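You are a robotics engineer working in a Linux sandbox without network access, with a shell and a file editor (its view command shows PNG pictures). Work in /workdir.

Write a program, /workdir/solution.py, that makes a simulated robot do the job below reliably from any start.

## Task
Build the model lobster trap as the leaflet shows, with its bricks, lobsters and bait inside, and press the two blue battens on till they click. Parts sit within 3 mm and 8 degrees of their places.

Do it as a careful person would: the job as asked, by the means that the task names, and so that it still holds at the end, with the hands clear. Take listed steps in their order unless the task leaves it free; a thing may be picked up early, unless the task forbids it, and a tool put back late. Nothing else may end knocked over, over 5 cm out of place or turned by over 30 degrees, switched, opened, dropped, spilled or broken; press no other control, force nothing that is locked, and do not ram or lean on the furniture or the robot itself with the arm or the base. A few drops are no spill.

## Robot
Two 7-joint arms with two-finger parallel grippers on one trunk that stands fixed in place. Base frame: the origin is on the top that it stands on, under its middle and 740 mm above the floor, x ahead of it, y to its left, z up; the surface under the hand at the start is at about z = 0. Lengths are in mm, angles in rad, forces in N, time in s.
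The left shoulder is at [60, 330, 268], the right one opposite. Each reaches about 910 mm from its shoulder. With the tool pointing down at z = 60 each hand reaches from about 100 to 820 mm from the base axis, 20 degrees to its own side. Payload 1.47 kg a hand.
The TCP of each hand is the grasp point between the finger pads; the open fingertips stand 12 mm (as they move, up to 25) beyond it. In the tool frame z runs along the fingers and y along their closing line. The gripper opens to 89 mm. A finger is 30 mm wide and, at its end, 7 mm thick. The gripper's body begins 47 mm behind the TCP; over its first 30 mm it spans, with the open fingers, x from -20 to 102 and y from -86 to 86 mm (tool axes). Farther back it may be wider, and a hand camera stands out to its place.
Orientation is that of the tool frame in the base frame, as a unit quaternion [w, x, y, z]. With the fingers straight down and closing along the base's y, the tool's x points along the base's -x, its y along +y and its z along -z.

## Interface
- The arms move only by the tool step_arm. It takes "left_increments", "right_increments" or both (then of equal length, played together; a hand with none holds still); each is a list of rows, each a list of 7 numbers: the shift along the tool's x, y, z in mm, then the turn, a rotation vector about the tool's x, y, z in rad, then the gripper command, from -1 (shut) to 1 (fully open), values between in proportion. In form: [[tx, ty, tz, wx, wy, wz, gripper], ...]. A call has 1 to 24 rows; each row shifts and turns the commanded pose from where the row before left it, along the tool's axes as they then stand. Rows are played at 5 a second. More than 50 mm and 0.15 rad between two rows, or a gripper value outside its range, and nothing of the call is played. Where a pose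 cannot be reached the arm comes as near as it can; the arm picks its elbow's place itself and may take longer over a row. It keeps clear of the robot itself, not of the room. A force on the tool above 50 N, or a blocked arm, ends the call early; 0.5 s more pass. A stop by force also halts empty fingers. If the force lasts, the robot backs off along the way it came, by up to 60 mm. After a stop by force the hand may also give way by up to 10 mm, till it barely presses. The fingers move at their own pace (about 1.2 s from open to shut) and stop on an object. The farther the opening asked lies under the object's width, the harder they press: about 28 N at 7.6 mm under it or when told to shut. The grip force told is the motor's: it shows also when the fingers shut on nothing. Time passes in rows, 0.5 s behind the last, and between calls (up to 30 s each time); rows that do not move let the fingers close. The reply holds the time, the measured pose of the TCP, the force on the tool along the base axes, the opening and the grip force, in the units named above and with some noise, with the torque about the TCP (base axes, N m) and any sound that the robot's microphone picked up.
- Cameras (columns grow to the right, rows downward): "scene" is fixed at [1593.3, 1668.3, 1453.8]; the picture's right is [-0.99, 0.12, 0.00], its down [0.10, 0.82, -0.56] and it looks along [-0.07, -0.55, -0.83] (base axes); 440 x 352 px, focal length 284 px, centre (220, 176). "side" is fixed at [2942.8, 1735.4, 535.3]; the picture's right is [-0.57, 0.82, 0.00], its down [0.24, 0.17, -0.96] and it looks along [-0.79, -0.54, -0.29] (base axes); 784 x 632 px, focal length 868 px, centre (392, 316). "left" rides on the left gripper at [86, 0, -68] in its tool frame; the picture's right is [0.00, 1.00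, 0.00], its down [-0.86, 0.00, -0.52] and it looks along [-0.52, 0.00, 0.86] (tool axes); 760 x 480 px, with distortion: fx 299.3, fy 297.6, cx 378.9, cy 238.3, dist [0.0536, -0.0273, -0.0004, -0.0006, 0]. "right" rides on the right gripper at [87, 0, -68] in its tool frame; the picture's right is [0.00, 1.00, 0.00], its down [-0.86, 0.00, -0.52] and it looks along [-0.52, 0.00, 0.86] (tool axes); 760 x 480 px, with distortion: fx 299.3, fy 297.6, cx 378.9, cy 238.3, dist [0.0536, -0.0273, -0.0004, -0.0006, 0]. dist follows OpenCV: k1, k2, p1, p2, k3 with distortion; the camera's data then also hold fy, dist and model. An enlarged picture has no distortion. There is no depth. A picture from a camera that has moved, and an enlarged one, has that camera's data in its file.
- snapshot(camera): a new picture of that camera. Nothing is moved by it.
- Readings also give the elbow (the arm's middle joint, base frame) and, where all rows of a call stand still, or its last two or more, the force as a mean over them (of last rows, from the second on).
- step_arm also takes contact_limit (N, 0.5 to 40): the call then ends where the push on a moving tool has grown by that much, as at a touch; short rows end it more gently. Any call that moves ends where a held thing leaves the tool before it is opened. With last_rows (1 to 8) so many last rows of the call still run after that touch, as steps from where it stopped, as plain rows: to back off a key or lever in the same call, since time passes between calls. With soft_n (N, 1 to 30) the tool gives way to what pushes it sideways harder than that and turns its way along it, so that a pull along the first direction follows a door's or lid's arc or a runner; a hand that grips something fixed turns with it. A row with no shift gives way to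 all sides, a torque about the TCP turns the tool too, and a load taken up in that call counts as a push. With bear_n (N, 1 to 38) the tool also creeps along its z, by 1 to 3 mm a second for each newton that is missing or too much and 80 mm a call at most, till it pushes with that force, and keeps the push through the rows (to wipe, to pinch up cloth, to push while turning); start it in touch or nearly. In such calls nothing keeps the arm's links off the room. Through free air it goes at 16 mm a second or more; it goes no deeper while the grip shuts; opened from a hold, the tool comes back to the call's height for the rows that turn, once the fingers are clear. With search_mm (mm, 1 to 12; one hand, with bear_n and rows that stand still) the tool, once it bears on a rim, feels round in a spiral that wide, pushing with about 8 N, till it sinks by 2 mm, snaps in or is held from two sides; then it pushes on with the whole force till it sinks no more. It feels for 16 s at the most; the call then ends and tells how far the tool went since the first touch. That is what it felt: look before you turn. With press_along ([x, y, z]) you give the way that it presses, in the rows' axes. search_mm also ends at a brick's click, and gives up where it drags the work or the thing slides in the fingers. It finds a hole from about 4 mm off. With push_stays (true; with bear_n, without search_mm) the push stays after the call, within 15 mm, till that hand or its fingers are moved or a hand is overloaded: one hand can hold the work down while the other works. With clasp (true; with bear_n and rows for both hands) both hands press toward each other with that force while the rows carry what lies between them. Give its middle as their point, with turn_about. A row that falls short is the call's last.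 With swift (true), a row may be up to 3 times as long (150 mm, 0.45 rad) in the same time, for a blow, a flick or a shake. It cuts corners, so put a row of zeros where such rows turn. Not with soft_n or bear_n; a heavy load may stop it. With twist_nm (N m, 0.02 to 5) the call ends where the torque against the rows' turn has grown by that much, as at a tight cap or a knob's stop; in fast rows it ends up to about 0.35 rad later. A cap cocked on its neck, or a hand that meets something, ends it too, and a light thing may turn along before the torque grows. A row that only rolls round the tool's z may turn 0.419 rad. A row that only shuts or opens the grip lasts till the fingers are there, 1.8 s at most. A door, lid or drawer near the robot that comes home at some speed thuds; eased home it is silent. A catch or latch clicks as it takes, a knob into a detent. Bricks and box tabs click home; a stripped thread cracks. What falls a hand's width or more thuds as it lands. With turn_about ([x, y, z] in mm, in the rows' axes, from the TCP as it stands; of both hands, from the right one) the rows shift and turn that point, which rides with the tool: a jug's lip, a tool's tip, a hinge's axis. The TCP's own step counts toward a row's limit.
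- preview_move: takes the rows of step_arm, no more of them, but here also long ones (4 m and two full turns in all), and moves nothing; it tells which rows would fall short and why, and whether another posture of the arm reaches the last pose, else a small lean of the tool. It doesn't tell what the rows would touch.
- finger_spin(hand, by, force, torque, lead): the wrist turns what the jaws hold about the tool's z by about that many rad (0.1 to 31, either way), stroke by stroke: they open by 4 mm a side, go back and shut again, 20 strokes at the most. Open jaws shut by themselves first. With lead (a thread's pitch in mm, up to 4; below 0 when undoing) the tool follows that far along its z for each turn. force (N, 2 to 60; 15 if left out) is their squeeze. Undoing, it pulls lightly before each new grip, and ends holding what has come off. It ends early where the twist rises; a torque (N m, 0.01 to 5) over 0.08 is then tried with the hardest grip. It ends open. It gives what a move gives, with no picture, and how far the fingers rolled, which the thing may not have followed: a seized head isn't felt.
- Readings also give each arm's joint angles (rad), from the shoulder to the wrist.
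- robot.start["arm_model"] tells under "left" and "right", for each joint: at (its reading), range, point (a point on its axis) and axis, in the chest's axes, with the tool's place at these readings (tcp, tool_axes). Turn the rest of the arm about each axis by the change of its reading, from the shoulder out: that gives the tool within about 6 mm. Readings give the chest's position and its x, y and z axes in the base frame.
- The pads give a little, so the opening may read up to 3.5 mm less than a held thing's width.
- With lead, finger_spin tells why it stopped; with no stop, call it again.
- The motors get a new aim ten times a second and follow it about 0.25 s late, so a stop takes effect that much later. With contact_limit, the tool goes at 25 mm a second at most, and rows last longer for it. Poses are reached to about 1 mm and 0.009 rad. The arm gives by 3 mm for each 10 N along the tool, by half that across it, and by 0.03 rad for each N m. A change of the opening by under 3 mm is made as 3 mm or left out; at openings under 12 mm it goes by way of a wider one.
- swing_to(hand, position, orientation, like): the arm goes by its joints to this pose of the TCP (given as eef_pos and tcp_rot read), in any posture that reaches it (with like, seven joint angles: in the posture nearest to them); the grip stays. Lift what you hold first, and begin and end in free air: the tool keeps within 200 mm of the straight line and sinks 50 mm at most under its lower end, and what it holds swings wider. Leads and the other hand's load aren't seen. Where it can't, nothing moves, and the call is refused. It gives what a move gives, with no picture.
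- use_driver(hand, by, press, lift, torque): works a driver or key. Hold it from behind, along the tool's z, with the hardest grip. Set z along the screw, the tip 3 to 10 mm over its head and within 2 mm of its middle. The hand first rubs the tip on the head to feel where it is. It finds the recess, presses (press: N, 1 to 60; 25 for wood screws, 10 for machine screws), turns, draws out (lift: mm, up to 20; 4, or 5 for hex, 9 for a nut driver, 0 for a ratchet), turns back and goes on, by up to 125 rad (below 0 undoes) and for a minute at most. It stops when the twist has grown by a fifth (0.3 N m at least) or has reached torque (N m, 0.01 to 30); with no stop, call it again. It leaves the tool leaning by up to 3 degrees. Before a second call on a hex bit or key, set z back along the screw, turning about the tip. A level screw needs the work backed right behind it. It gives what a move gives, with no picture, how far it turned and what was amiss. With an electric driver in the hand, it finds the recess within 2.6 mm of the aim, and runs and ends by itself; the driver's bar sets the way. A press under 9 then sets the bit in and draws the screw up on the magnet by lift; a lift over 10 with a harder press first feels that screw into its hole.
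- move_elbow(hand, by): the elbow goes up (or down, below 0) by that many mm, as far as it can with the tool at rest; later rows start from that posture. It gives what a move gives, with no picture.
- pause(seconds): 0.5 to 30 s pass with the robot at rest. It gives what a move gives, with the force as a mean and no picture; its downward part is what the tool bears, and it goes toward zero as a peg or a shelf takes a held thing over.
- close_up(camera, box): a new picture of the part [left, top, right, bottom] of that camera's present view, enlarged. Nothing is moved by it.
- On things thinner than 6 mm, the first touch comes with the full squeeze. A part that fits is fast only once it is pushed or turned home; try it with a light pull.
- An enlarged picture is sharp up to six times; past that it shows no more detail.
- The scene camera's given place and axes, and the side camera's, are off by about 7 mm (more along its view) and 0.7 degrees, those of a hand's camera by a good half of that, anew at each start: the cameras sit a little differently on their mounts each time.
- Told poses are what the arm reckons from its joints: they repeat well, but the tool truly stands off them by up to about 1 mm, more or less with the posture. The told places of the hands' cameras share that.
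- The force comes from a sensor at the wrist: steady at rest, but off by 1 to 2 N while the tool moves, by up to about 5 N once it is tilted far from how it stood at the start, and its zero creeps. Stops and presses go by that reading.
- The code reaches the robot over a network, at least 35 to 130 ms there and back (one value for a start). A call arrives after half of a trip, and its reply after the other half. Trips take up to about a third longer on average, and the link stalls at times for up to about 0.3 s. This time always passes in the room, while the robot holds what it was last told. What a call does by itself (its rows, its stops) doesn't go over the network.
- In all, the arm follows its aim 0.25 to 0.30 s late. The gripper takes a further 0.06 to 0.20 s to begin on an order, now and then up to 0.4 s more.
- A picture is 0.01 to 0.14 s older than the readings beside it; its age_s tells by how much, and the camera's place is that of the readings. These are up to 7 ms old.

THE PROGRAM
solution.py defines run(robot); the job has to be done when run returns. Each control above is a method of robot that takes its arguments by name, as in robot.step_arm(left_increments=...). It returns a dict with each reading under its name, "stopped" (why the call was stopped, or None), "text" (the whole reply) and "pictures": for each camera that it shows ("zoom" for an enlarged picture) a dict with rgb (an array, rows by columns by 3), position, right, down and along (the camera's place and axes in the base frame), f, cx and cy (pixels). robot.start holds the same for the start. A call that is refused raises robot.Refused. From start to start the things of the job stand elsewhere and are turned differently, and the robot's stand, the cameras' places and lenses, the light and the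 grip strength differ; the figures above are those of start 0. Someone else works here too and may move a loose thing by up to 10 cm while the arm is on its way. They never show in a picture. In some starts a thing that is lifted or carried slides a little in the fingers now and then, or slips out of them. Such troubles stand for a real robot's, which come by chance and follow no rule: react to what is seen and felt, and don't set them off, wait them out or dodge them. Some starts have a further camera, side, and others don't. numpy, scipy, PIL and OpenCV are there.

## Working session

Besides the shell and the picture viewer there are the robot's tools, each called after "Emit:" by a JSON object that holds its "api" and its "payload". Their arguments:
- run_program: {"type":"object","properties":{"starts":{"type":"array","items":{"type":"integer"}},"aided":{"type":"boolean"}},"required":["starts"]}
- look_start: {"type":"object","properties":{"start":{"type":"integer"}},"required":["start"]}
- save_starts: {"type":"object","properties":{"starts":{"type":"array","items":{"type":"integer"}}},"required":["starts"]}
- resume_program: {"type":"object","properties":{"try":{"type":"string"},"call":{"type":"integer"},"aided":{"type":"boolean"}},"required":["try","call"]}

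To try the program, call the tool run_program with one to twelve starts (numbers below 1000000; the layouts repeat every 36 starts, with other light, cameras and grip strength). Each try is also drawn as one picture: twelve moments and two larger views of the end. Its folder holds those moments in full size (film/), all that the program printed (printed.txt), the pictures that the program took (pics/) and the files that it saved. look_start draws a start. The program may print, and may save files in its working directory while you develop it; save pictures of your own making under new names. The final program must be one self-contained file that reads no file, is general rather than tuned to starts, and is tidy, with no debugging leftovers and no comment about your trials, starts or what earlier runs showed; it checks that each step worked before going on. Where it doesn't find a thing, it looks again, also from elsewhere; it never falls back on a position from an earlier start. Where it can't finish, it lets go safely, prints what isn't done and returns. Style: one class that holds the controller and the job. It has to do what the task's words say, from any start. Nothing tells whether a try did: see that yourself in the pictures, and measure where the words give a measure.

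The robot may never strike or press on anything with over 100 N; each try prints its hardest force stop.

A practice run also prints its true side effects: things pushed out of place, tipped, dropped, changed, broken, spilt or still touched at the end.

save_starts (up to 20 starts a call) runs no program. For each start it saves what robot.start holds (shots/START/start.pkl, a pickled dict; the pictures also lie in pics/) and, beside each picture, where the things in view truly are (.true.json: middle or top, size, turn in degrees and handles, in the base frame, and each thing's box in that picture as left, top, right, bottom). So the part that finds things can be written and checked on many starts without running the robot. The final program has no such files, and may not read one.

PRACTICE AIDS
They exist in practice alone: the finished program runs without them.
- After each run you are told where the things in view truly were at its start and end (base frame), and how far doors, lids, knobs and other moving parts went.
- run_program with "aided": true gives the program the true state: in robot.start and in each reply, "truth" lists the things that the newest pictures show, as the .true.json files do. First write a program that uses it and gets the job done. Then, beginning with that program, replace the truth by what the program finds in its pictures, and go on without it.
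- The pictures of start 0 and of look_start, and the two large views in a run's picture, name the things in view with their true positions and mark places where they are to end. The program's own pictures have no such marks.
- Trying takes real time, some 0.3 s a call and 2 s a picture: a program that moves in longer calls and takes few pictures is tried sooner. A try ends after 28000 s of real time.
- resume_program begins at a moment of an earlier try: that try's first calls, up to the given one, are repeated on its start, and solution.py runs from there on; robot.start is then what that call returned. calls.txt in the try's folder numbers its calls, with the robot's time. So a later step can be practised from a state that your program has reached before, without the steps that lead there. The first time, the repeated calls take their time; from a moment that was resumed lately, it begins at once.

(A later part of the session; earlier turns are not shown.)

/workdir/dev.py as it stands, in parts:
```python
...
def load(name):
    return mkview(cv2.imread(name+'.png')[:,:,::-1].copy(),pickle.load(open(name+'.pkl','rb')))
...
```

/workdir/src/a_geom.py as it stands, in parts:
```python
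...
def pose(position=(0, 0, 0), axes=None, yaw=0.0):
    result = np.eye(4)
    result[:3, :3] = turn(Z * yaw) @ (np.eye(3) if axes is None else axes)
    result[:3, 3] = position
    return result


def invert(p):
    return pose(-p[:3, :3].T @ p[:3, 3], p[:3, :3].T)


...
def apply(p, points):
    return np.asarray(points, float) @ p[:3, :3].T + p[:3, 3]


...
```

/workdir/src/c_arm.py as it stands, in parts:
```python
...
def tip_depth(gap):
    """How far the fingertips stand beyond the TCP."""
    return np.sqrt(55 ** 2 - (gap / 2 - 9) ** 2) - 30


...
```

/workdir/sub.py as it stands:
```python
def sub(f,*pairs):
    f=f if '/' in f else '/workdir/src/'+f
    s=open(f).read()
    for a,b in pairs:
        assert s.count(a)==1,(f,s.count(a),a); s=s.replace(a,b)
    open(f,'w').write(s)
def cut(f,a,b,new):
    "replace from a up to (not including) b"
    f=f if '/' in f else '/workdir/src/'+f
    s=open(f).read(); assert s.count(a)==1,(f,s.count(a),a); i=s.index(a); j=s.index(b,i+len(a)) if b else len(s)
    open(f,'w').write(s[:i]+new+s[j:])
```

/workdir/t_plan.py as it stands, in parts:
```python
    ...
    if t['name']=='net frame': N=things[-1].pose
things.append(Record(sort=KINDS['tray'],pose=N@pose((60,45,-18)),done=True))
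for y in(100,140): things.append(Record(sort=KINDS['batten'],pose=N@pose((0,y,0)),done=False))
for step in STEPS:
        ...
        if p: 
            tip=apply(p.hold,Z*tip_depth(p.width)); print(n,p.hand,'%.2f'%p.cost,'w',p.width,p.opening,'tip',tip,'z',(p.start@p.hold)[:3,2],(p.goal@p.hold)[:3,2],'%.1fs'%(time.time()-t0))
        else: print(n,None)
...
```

View /workdir/start0/pics/000_right.png

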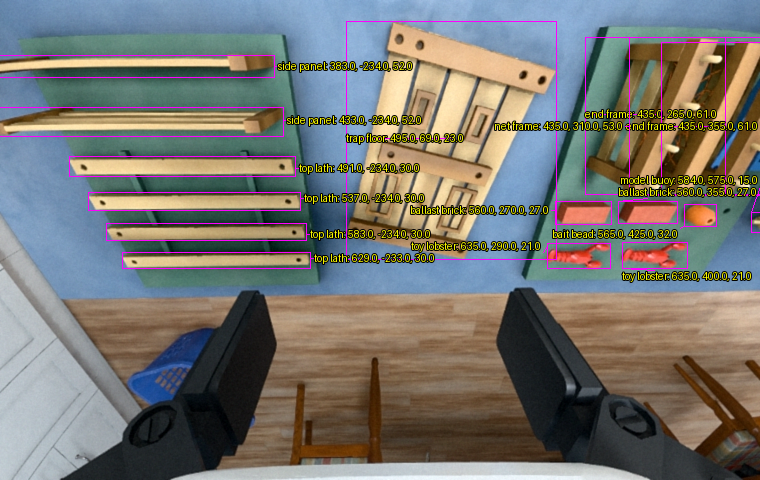

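View /workdir/start0/pics/000_left.png

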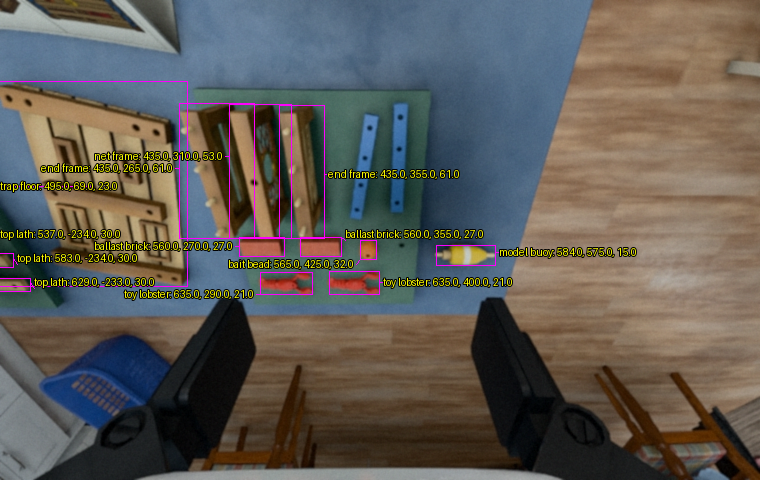

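```bash
cd /workdir; python - <<'E'
from sub import *
sub('/workdir/t_plan.py',("tip=apply(p.hold,Z*tip_depth(p.width))","tip=apply(invert(F@seat)@p.goal@p.hold,Z*tip_depth(p.width))"),("N@pose((0,y,0))","N@pose((0,-y,0))"),("N@pose((60,45,-18))","N@pose((60,-45,-18))"))
E
python - <<'E'
import json,glob
for f in glob.glob('/workdir/shots/0/pics/*.true.json')[:2]:
    for t in json.load(open(f))['things']: print(t)
E
python t_plan.py 0
```

```text
{'name': 'trap floor', 'centre': [495.0, 69.0, 23.0], 'size': [258.0, 180.0, 46.0], 'yaw': 166.0, 'tilt': 0, 'foot_top_z': [0.0, 46.0], 'box': [348, 201, 437, 223]}
{'name': 'side panel', 'centre': [433.0, -234.0, 52.0], 'size': [244.0, 11.0, 92.0], 'yaw': 90.0, 'tilt': 0, 'foot_top_z': [6.0, 98.0], 'box': [307, 174, 362, 202]}
{'name': 'side panel', 'centre': [383.0, -234.0, 52.0], 'size': [244.0, 11.0, 92.0], 'yaw': 90.0, 'tilt': 0, 'foot_top_z': [6.0, 98.0], 'box': [316, 173, 370, 200]}
{'name': 'top lath', 'centre': [629.0, -233.0, 30.0], 'size': [256.0, 18.0, 8.0], 'yaw': 90.0, 'tilt': 0, 'foot_top_z': [26.0, 34.0], 'box': [271, 198, 330, 208]}
{'name': 'top lath', 'centre': [583.0, -234.0, 30.0], 'size': [256.0, 18.0, 8.0], 'yaw': 90.0, 'tilt': 0, 'foot_top_z': [26.0, 34.0], 'box': [279, 196, 338, 206]}
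{'name': 'top lath', 'centre': [537.0, -234.0, 30.0], 'size': [256.0, 18.0, 8.0], 'yaw': 90.0, 'tilt': 0, 'foot_top_z': [26.0, 34.0], 'box': [287, 195, 346, 204]}
{'name': 'top lath', 'centre': [491.0, -234.0, 30.0], 'size': [256.0, 18.0, 8.0], 'yaw': 90.0, 'tilt': 0, 'foot_top_z': [26.0, 34.0], 'box': [296, 193, 354, 202]}
{'name': 'end frame', 'centre': [435.0, 265.0, 61.0], 'size': [16.0, 136.0, 110.0], 'yaw': 90.0, 'tilt': 0, 'foot_top_z': [6.0, 116.0], 'box': [439, 182, 463, 216]}
{'name': 'end frame', 'centre': [435.0, 355.0, 61.0], 'size': [16.0, 136.0, 110.0], 'yaw': 90.0, 'tilt': 0, 'foot_top_z': [6.0, 116.0], 'box': [462, 184, 487, 219]}
{'name': 'net frame', 'centre': [435.0, 310.0, 53.0], 'size': [16.0, 136.0, 94.0], 'yaw': 90.0, 'tilt': 0, 'foot_top_z': [6.0, 100.0], 'box': [450, 187, 475, 215]}
{'name': 'ballast brick', 'centre': [560.0, 270.0, 27.0], 'size': [56.0, 24.0, 18.0], 'yaw': 90.0, 'tilt': 0, 'foot_top_z': [18.0, 36.0], 'box': [423, 212, 442, 220]}
{'name': 'toy lobster', 'centre': [635.0, 290.0, 21.0], 'size': [82.0, 43.0, 24.0], 'yaw': 90.0, 'tilt': 0, 'foot_top_z': [9.0, 33.0], 'box': [414, 218, 439, 225]}
{'name': 'ballast brick', 'centre': [560.0, 355.0, 27.0], 'size': [56.0, 24.0, 18.0], 'yaw': 90.0, 'tilt': 0, 'foot_top_z': [18.0, 36.0], 'box': [446, 214, 465, 222]}
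{'name': 'toy lobster', 'centre': [635.0, 400.0, 21.0], 'size': [82.0, 43.0, 24.0], 'yaw': 90.0, 'tilt': 0, 'foot_top_z': [9.0, 33.0], 'box': [443, 221, 470, 229]}
{'name': 'bait bead', 'centre': [565.0, 425.0, 32.0], 'size': [24.0, 24.0, 28.0], 'yaw': 90.0, 'tilt': 0, 'foot_top_z': [18.0, 46.0], 'box': [470, 215, 477, 224]}
{'name': 'model buoy', 'centre': [584.0, 575.0, 15.0], 'size': [30.0, 30.0, 90.0], 'yaw': 179.0, 'tilt': 90, 'foot_top_z': [-2.0, 32.0], 'box': [500, 226, 527, 236]}
{'name': 'trap floor', 'centre': [495.0, 69.0, 23.0], 'size': [258.0, 180.0, 46.0], 'yaw': 166.0, 'tilt': 0, 'foot_top_z': [0.0, 46.0], 'box': [318, 85, 355, 105]}
{'name': 'side panel', 'centre': [433.0, -234.0, 52.0], 'size': [244.0, 11.0, 92.0], 'yaw': 90.0, 'tilt': 0, 'foot_top_z': [6.0, 98.0], 'box': [325, 52, 340, 79]}
{'name': 'side panel', 'centre': [383.0, -234.0, 52.0], 'size': [244.0, 11.0, 92.0], 'yaw': 90.0, 'tilt': 0, 'foot_top_z': [6.0, 98.0], 'box': [331, 51, 346, 78]}
{'name': 'top lath', 'centre': [629.0, -233.0, 30.0], 'size': [256.0, 18.0, 8.0], 'yaw': 90.0, 'tilt': 0, 'foot_top_z': [26.0, 34.0], 'box': [302, 60, 314, 80]}
{'name': 'top lath', 'centre': [583.0, -234.0, 30.0], 'size': [256.0, 18.0, 8.0], 'yaw': 90.0, 'tilt': 0, 'foot_top_z': [26.0, 34.0], 'box': [308, 59, 320, 80]}
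{'name': 'top lath', 'centre': [537.0, -234.0, 30.0], 'size': [256.0, 18.0, 8.0], 'yaw': 90.0, 'tilt': 0, 'foot_top_z': [26.0, 34.0], 'box': [313, 59, 325, 79]}
{'name': 'top lath', 'centre': [491.0, -234.0, 30.0], 'size': [256.0, 18.0, 8.0], 'yaw': 90.0, 'tilt': 0, 'foot_top_z': [26.0, 34.0], 'box': [318, 59, 331, 79]}
{'name': 'end frame', 'centre': [435.0, 265.0, 61.0], 'size': [16.0, 136.0, 110.0], 'yaw': 90.0, 'tilt': 0, 'foot_top_z': [6.0, 116.0], 'box': [345, 100, 369, 113]}
{'name': 'end frame', 'centre': [435.0, 355.0, 61.0], 'size': [16.0, 136.0, 110.0], 'yaw': 90.0, 'tilt': 0, 'foot_top_z': [6.0, 116.0], 'box': [350, 109, 374, 122]}
{'name': 'net frame', 'centre': [435.0, 310.0, 53.0], 'size': [16.0, 136.0, 94.0], 'yaw': 90.0, 'tilt': 0, 'foot_top_z': [6.0, 100.0], 'box': [348, 106, 371, 117]}
{'name': 'ballast brick', 'centre': [560.0, 270.0, 27.0], 'size': [56.0, 24.0, 18.0], 'yaw': 90.0, 'tilt': 0, 'foot_top_z': [18.0, 36.0], 'box': [335, 109, 342, 116]}
{'name': 'toy lobster', 'centre': [635.0, 290.0, 21.0], 'size': [82.0, 43.0, 24.0], 'yaw': 90.0, 'tilt': 0, 'foot_top_z': [9.0, 33.0]}
{'name': 'ballast brick', 'centre': [560.0, 355.0, 27.0], 'size': [56.0, 24.0, 18.0], 'yaw': 90.0, 'tilt': 0, 'foot_top_z': [18.0, 36.0], 'box': [339, 117, 346, 125]}
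{'name': 'toy lobster', 'centre': [635.0, 400.0, 21.0], 'size': [82.0, 43.0, 24.0], 'yaw': 90.0, 'tilt': 0, 'foot_top_z': [9.0, 33.0]}
{'name': 'bait bead', 'centre': [565.0, 425.0, 32.0], 'size': [24.0, 24.0, 28.0], 'yaw': 90.0, 'tilt': 0, 'foot_top_z': [18.0, 46.0]}
{'name': 'model buoy', 'centre': [584.0, 575.0, 15.0], 'size': [30.0, 30.0, 90.0], 'yaw': 179.0, 'tilt': 90, 'foot_top_z': [-2.0, 32.0], 'box': [347, 141, 354, 152]}
bead left 0.20 w 24 34 tip [-0. -0.  4.] z [ 0. -0. -1.] [ 0.  0. -1.] 1.5s
lobster left 0.19 w 21 31 tip [-8.  -0.   1.5] z [ 0.  0. -1.] [-0.  0. -1.] 0.2s
lobster left 0.19 w 21 31 tip [-8.  -0.   1.5] z [ 0.  0. -1.] [-0.  0. -1.] 0.1s
brick left 1.21 w 56 66 tip [-0. -0.  9.] z [ 0. -0. -1.] [ 0.  0. -1.] 1.2s
brick left 1.21 w 56 66 tip [-0. -0.  9.] z [ 0. -0. -1.] [ 0.  0. -1.] 1.1s
side panel right 0.49 w 5 15 tip [ 0.  0. 60.] z [ 0.  0. -1.] [-0.  0. -1.] 0.5s
side panel right 0.06 w 5 15 tip [ 0.  0. 60.] z [-0. -0. -1.] [-0.  0. -1.] 0.4s
end frame left 0.12 w 16 26 tip [ 0. -0. 64.] z [ 0. -0. -1.] [-0. -0. -1.] 0.4s
end frame left 0.12 w 16 26 tip [ 0. -0. 64.] z [ 0. -0. -1.] [-0. -0. -1.] 0.3s
net frame left 0.12 w 16 26 tip [ 0. -0. 64.] z [ 0. -0. -1.] [-0. -0. -1.] 0.3s
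lath right 0.98 w 18 28 tip [-0. -0.  2.] z [ 0. -0. -1.] [ 0.  0. -1.] 0.5s
lath right 0.86 w 18 28 tip [-0. -0.  2.] z [ 0. -0. -1.] [ 0.  0. -1.] 0.4s
lath right 0.74 w 18 28 tip [-0. -0.  2.] z [ 0. -0. -1.] [ 0.  0. -1.] 0.4s
lath right 0.63 w 18 28 tip [-0. -0.  2.] z [ 0. -0. -1.] [ 0.  0. -1.] 0.4s
buoy left 2.34 w 30 40 tip [ 1.77  3.06 19.39] z [ 0.71 -0.01 -0.71] [-0.49 -0.51 -0.71] 0.3s
batten left 0.49 w 16 26 tip [-0. -0.  2.] z [ 0.  0. -1.] [-0.  0. -1.] 0.5s
batten left 0.49 w 16 26 tip [-0. -0.  2.] z [ 0.  0. -1.] [-0.  0. -1.] 0.5s
```

```bash
cd /workdir; ls -l --time-style=full-iso runs/009_start*/calls.txt solution.py | awk '{print $7,$9}'; ls -l --time-style=full-iso runs/009_start3 | awk '{print $7,$9}' | head -30; cat runs/009_start3/calls.txt | cut -c1-150; nproc; uptime
```

```text
00:00:00.000000000 runs/009_start0/calls.txt
00:00:00.000000000 runs/009_start1/calls.txt
00:00:00.000000000 runs/009_start10/calls.txt
00:00:00.000000000 runs/009_start11/calls.txt
00:00:00.000000000 runs/009_start2/calls.txt
00:00:00.000000000 runs/009_start3/calls.txt
00:00:00.000000000 runs/009_start4/calls.txt
00:00:00.000000000 runs/009_start5/calls.txt
00:00:00.000000000 runs/009_start6/calls.txt
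00:00:00.000000000 runs/009_start7/calls.txt
00:00:00.000000000 runs/009_start8/calls.txt
00:00:00.000000000 runs/009_start9/calls.txt
04:09:17.585703815 solution.py
 
00:00:00.000000000 calls.txt
04:12:34.025918339 film
00:00:00.000000000 film.png
04:12:13.706595306 pics
04:12:12.768587215 printed.txt
04:11:17.099140297 solution.py
04:12:13.717479484 truth.pkl
04:11:36.805915925 v0.pkl
04:11:36.801915925 v0.png
04:11:41.185665335 v1.pkl
04:11:41.181916110 v1.png
04:11:45.841808336 v2.pkl
04:11:45.839899934 v2.png
04:11:50.189916490 v3.pkl
04:11:50.185916489 v3.png
04:11:55.022554352 v4.pkl
04:11:55.017916693 v4.png
04:11:59.009394674 v5.pkl
04:11:59.005916862 v5.png
04:12:03.475608028 v6.pkl
04:12:03.469917050 v6.png
04:12:07.762069664 v7.pkl
04:12:07.757917231 v7.png
1 1.3 s step_arm
2 7.9 s swing_to
3 14.5 s swing_to
4 14.6 s close_up
5 17.6 s step_arm
6 17.8 s close_up
7 20.9 s step_arm
8 21.0 s close_up
9 24.2 s step_arm
10 24.3 s close_up
11 27.6 s step_arm
12 27.8 s close_up
13 30.7 s step_arm
14 30.8 s close_up
15 33.9 s step_arm
16 34.1 s close_up
17 37.2 s step_arm
18 37.3 s close_up
19 41.4 s step_arm
20 41.5 s snapshot
2
 05:47:59 up  2:28,  0 users,  load average: 0.13, 0.11, 0.11
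```

```bash
cd /workdir; for s in 0 1 2 3 4 5 6 7 8 9 10 11; do echo $s $(ls -l --time-style=full-iso runs/009_start$s/{solution.py,v0.pkl,truth.pkl} | awk '{print substr($7,1,8)}'); done
```

```text
0 04:11:45 04:12:36 04:12:00
1 04:10:44 04:11:35 04:10:59
2 04:11:17 04:12:11 04:11:36
3 04:11:17 04:12:13 04:11:36
4 04:10:11 04:11:08 04:10:33
5 04:10:45 04:11:34 04:10:59
6 04:10:11 04:11:08 04:10:31
7 04:11:17 04:12:09 04:11:33
8 04:10:10 04:11:09 04:10:31
9 04:10:11 04:11:13 04:10:34
10 04:10:43 04:11:39 04:11:03
11 04:11:19 04:12:12 04:11:39
```

```bash
cd /workdir; python - <<'E'
import glob,json,cv2,pickle
seen=set()
for f in sorted(glob.glob('runs/00[3-8]*/pics/*.json')):
    d=json.load(open(f)); im=cv2.imread(f[:-5]+'.png')
    if im is not None and (im.shape,round(d.get('f',0))) not in seen:
        seen.add((im.shape,round(d.get('f',0)))); print(f,im.shape,{k:v for k,v in d.items() if k in('f','cx','cy','box','age_s')})
st=pickle.load(open('shots/0/start.pkl','rb')); print(st.keys()); print({k:(v if k!='rgb' else v.shape) for k,v in st['pictures']['left'].items()})
E
grep -n "close_up" xlib.py; grep -h -i -m3 "sound\|stopped" runs/00[4-8]*/printed.txt | cut -c1-300 | head; cat runs/009_start3/pics/*004*json | head -30; ls runs/009_start3/pics | head
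```

```text
runs/003_start0/pics/000_left.json (480, 760, 3) {'f': 299.3, 'cx': 378.9, 'cy': 238.3, 'age_s': 0.025}
runs/003_start0/pics/000_scene.json (352, 440, 3) {'f': 283.7, 'cx': 220.0, 'cy': 176.0, 'age_s': 0.036}
runs/003_start0/pics/000_side.json (632, 784, 3) {'f': 868.2, 'cx': 392.0, 'cy': 316.0, 'age_s': 0.055}
runs/003_start0/pics/001_zoom.json (632, 784, 3) {'f': 5445.4, 'cx': 106.6, 'cy': 1269.3, 'age_s': 0.088}
runs/003_start0/pics/002_zoom.json (632, 784, 3) {'f': 2431.0, 'cx': 369.6, 'cy': 626.8, 'age_s': 0.084}
runs/003_start0/pics/003_zoom.json (352, 440, 3) {'f': 624.2, 'cx': -44.0, 'cy': 343.2, 'age_s': 0.081}
runs/003_start0/pics/004_zoom.json (479, 760, 3) {'f': 559.5, 'cx': 249.7, 'cy': 419.4, 'age_s': 0.029}
runs/003_start0/pics/005_zoom.json (479, 760, 3) {'f': 546.2, 'cx': 737.1, 'cy': 384.3, 'age_s': 0.049}
runs/003_start0/pics/006_zoom.json (479, 760, 3) {'f': 626.8, 'cx': 530.4, 'cy': 328.6, 'age_s': 0.028}
runs/004_start3/pics/000_scene.json (352, 440, 3) {'f': 248.2, 'cx': 220.0, 'cy': 176.0, 'age_s': 0.11}
runs/004_start3/pics/000_side.json (632, 784, 3) {'f': 746.0, 'cx': 392.0, 'cy': 316.0, 'age_s': 0.114}
runs/005_start0/pics/009_zoom.json (479, 760, 3) {'f': 1028.8, 'cx': 697.0, 'cy': 473.1, 'age_s': 0.022}
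runs/005_start0/pics/011_zoom.json (479, 760, 3) {'f': 1028.2, 'cx': 696.8, 'cy': -5.9, 'age_s': 0.048}
runs/006_start0/pics/004_zoom.json (479, 760, 3) {'f': 661.4, 'cx': 381.1, 'cy': 241.6, 'age_s': 0.041}
runs/006_start0/pics/008_zoom.json (479, 760, 3) {'f': 657.3, 'cx': 378.7, 'cy': 237.2, 'age_s': 0.046}
runs/006_start0/pics/011_zoom.json (479, 760, 3) {'f': 661.7, 'cx': 380.1, 'cy': 241.0, 'age_s': 0.023}
runs/006_start0/pics/012_zoom.json (479, 760, 3) {'f': 1442.6, 'cx': 50.8, 'cy': 441.3, 'age_s': 0.019}
runs/006_start0/pics/013_zoom.json (479, 760, 3) {'f': 1511.1, 'cx': 50.0, 'cy': 47.0, 'age_s': 0.039}
runs/006_start0/pics/015_zoom.json (479, 760, 3) {'f': 1508.3, 'cx': 710.2, 'cy': 45.6, 'age_s': 0.024}
runs/006_start0/pics/016_zoom.json (479, 760, 3) {'f': 1471.5, 'cx': 380.9, 'cy': 243.1, 'age_s': 0.034}
runs/006_start0/pics/023_zoom.json (479, 760, 3) {'f': 659.7, 'cx': 380.5, 'cy': 238.8, 'age_s': 0.029}
runs/006_start0/pics/026_zoom.json (479, 760, 3) {'f': 833.8, 'cx': 380.5, 'cy': 243.9, 'age_s': 0.033}
runs/006_start0/pics/027_zoom.json (479, 760, 3) {'f': 1662.7, 'cx': 948.9, 'cy': 251.2, 'age_s': 0.029}
runs/006_start0/pics/031_zoom.json (479, 760, 3) {'f': 790.2, 'cx': 380.5, 'cy': 208.3, 'age_s': 0.026}
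runs/006_start0/pics/032_zoom.json (479, 760, 3) {'f': 2006.3, 'cx': 1156.7, 'cy': 88.1, 'age_s': 0.035}
runs/006_start0/pics/036_zoom.json (479, 760, 3) {'f': 523.0, 'cx': 381.1, 'cy': 237.3, 'age_s': 0.045}
runs/006_start0/pics/037_zoom.json (479, 760, 3) {'f': 2452.4, 'cx': 390.7, 'cy': 1017.1, 'age_s': 0.021}
runs/006_start0/pics/041_zoom.json (479, 760, 3) {'f': 899.1, 'cx': 399.3, 'cy': 207.9, 'age_s': 0.041}
runs/006_start0/pics/045_zoom.json (479, 760, 3) {'f': 851.5, 'cx': 439.9, 'cy': 241.6, 'age_s': 0.027}
runs/006_start0/pics/046_zoom.json (479, 760, 3) {'f': 1076.7, 'cx': 24.6, 'cy': 260.0, 'age_s': 0.046}
runs/006_start0/pics/049_zoom.json (479, 760, 3) {'f': 2008.7, 'cx': 221.0, 'cy': -30.3, 'age_s': 0.037}
runs/006_start0/pics/050_zoom.json (479, 760, 3) {'f': 1919.7, 'cx': -79.5, 'cy': 490.3, 'age_s': 0.033}
runs/006_start0/pics/051_zoom.json (479, 760, 3) {'f': 1351.5, 'cx': -597.4, 'cy': 319.1, 'age_s': 0.019}
runs/006_start0/pics/054_zoom.json (479, 760, 3) {'f': 1885.4, 'cx': 428.5, 'cy': 66.2, 'age_s': 0.039}
runs/006_start0/pics/055_zoom.json (479, 760, 3) {'f': 2030.4, 'cx': -119.0, 'cy': 293.5, 'age_s': 0.045}
runs/006_start0/pics/056_zoom.json (479, 760, 3) {'f': 1584.7, 'cx': -431.4, 'cy': -156.9, 'age_s': 0.044}
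runs/006_start0/pics/057_zoom.json (479, 760, 3) {'f': 994.3, 'cx': -182.8, 'cy': 599.8, 'age_s': 0.017}
runs/006_start0/pics/062_zoom.json (479, 760, 3) {'f': 2225.7, 'cx': -89.0, 'cy': 378.5, 'age_s': 0.034}
runs/006_start0/pics/063_zoom.json (479, 760, 3) {'f': 624.4, 'cx': 163.5, 'cy': 531.0, 'age_s': 0.043}
runs/007_start4/pics/000_scene.json (352, 440, 3) {'f': 249.7, 'cx': 220.0, 'cy': 176.0, 'age_s': 0.081}
runs/007_start4/pics/000_side.json (632, 784, 3) {'f': 454.0, 'cx': 392.0, 'cy': 316.0, 'age_s': 0.085}
runs/008_start0/pics/005_zoom.json (479, 760, 3) {'f': 287.2, 'cx': 376.7, 'cy': 236.8, 'age_s': 0.037}
runs/008_start0/pics/012_zoom.json (479, 760, 3) {'f': 669.9, 'cx': 379.4, 'cy': 145.8, 'age_s': 0.034}
runs/008_start0/pics/017_zoom.json (479, 760, 3) {'f': 669.3, 'cx': 379.3, 'cy': 145.7, 'age_s': 0.045}
runs/008_start0/pics/029_zoom.json (479, 760, 3) {'f': 2423.7, 'cx': 380.9, 'cy': 188.2, 'age_s': 0.037}
runs/008_start0/pics/033_zoom.json (479, 760, 3) {'f': 2427.2, 'cx': 379.2, 'cy': 185.7, 'age_s': 0.038}
runs/008_start0/pics/051_zoom.json (479, 760, 3) {'f': 3490.3, 'cx': 379.4, 'cy': 162.2, 'age_s': 0.048}
runs/008_start0/pics/072_zoom.json (479, 760, 3) {'f': 1403.1, 'cx': 379.7, 'cy': 320.2, 'age_s': 0.025}
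dict_keys(['stopped', 'text', 'time_s', 'left_eef_pos', 'left_tcp_rot', 'left_ft_force', 'left_wrist_torque', 'left_finger_gap', 'left_gripper_force', 'left_joint angles', 'left_elbow', 'right_eef_pos', 'right_tcp_rot', 'right_ft_force', 'right_wrist_torque', 'right_finger_gap', 'right_gripper_force', 'right_joint angles', 'right_elbow', 'chest position', 'chest axes', 'pictures', 'arm_model'])
{'position': array([328.4, 432.3, 396.1]), 'right': array([0.0033, 1.    , 0.001 ]), 'down': array([ 0.8557, -0.0034,  0.5176]), 'along': array([ 5.176e-01, -8.000e-04, -8.557e-01]), 'f': 299.3, 'cx': 378.9, 'cy': 238.3, 'fy': 297.6, 'dist': array([ 0.0536, -0.0273, -0.0004, -0.0006,  0.    ]), 'model': 'radial', 'age_s': 0.025, 'rgb': (480, 760, 3)}
54:        r=s.call('close_up',camera=h,box=[float(b) for b in box]); s.save(name,h,r['pictures']['zoom']); return r['pictures']['zoom']
47 go left [600.  355.1 200.4] err [ 5.2 19.2 -8.2] [-0.171  0.157 -0.924] q [-2.426, -1.239, 1.461, 1.372, 1.183, 1.969, 3.063] F [-0.1, 0.3, -0.2] t 34.4 dt 1.9 stopped in row 7 (left hand): the arm was blocked (upper arm on something outside); the commanded pose is now the measured one []
53 go left [682.3 385.5 183.5] err [-76.1 -10.2  15. ] [-0.587 -0.083 -2.244] q [-2.438, -1.278, 1.4, 1.367, 1.244, 2.016, 3.067] F [-0.4, 0.3, -0.4] t 36.0 dt 1.3 stopped in row 2 (left hand): the arm was blocked (upper arm on something outside); the commanded pose is now the measured one []
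dict_keys(['stopped', 'text', 'every row is in reach', 'pictures'])
dict_keys(['stopped', 'text', 'every row is in reach', 'pictures'])
30 go left [635 400  45] err [-0.1 -0.1  8.5] [ 0.     0.    -0.003] q [-0.405, 0.606, 0.326, 1.763, -0.253, 0.813, 1.611] F [-0.1, 0.1, -0.4] t 47.9 dt 8.6 stopped in row 9 (left hand): the force on the tool changed by as much as was asked; the commanded pose now lies on the row's line, as far alon
000_left.json
000_left.png
000_right.json
000_right.png
000_scene.json
000_scene.png
000_side.json
000_side.png
006_zoom.json
006_zoom.pngcat: 'runs/009_start3/pics/*004*json': No such file or directory
```

```bash
cd /workdir; grep -h "commanded pose now" runs/00[4-8]*/printed.txt | cut -c100-520 | head -3; grep -n "stopped\|sound\|text" xlib.py | cut -c1-260; ls src; python -c "
import pickle;print(pickle.load(open('shots/0/start.pkl','rb'))['text'][:700])"
```

```text
, -0.253, 0.813, 1.611] F [-0.1, 0.1, -0.4] t 47.9 dt 8.6 stopped in row 9 (left hand): the force on the tool changed by as much as was asked; the commanded pose now lies on the row's line, as far along as the tool got 18.9 ["stopped in row 9 (left hand): the force on the tool changed by as much as was asked; the commanded pose now lies on the row's line, as far along as the tool got"]
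34:            if r['stopped']: break
35:        s.cmd[h]=s.pose(h) if r['stopped'] else (np.array(p,float),R)
39:        print(s.n,w,h,np.round(p,1),'err',np.round(p1-p,1),np.round(Rot.from_matrix(R1@R.T).as_rotvec(),3),'q',s.st[h+'_joint angles'],'F',s.st[h+'_ft_force'],'t',s.st['time_s'],'dt %.1f'%s.dt,s.last['stopped'],s.st[h+'_finger_gap'],[l for l in s.last['text
a_geom.py
b_parts.py
c_arm.py
d_sight.py
e_plan.py
time_s: 0.0
left_eef_pos: [413.2, 432.2, 327.1]
left_tcp_rot: [0.0, 0.001, 1.0, 0.001]
left_ft_force: [0.0, 0.0, 0.0]
left_wrist_torque: [0.0, 0.0, 0.0]
left_finger_gap: 88.8
left_gripper_force: 0.0
left_joint angles: [-0.696, -0.403, 0.337, 2.128, 0.131, 1.4, 2.731]
left_elbow: [18.1, 272.1, 557.0]
right_eef_pos: [462.1, -2.5, 317.2]
right_tcp_rot: [-0.002, 0.002, 1.0, 0.001]
right_ft_force: [0.0, 0.0, 0.0]
right_wrist_torque: [0.0, 0.0, 0.0]
right_finger_gap: 88.8
right_gripper_force: 0.0
right_joint angles: [0.442, 0.141, 0.264, 1.62, -0.033, 1.386, -2.429]
right_elbow: [136.9, -279.0, 551.0]
chest position: [0.2, 0.0, 267.9]
chest axes: [[1.0, 0.0, 0.0], [0.0, 1.0, 0.0], [0.0, 0.0, 1.0]]
```

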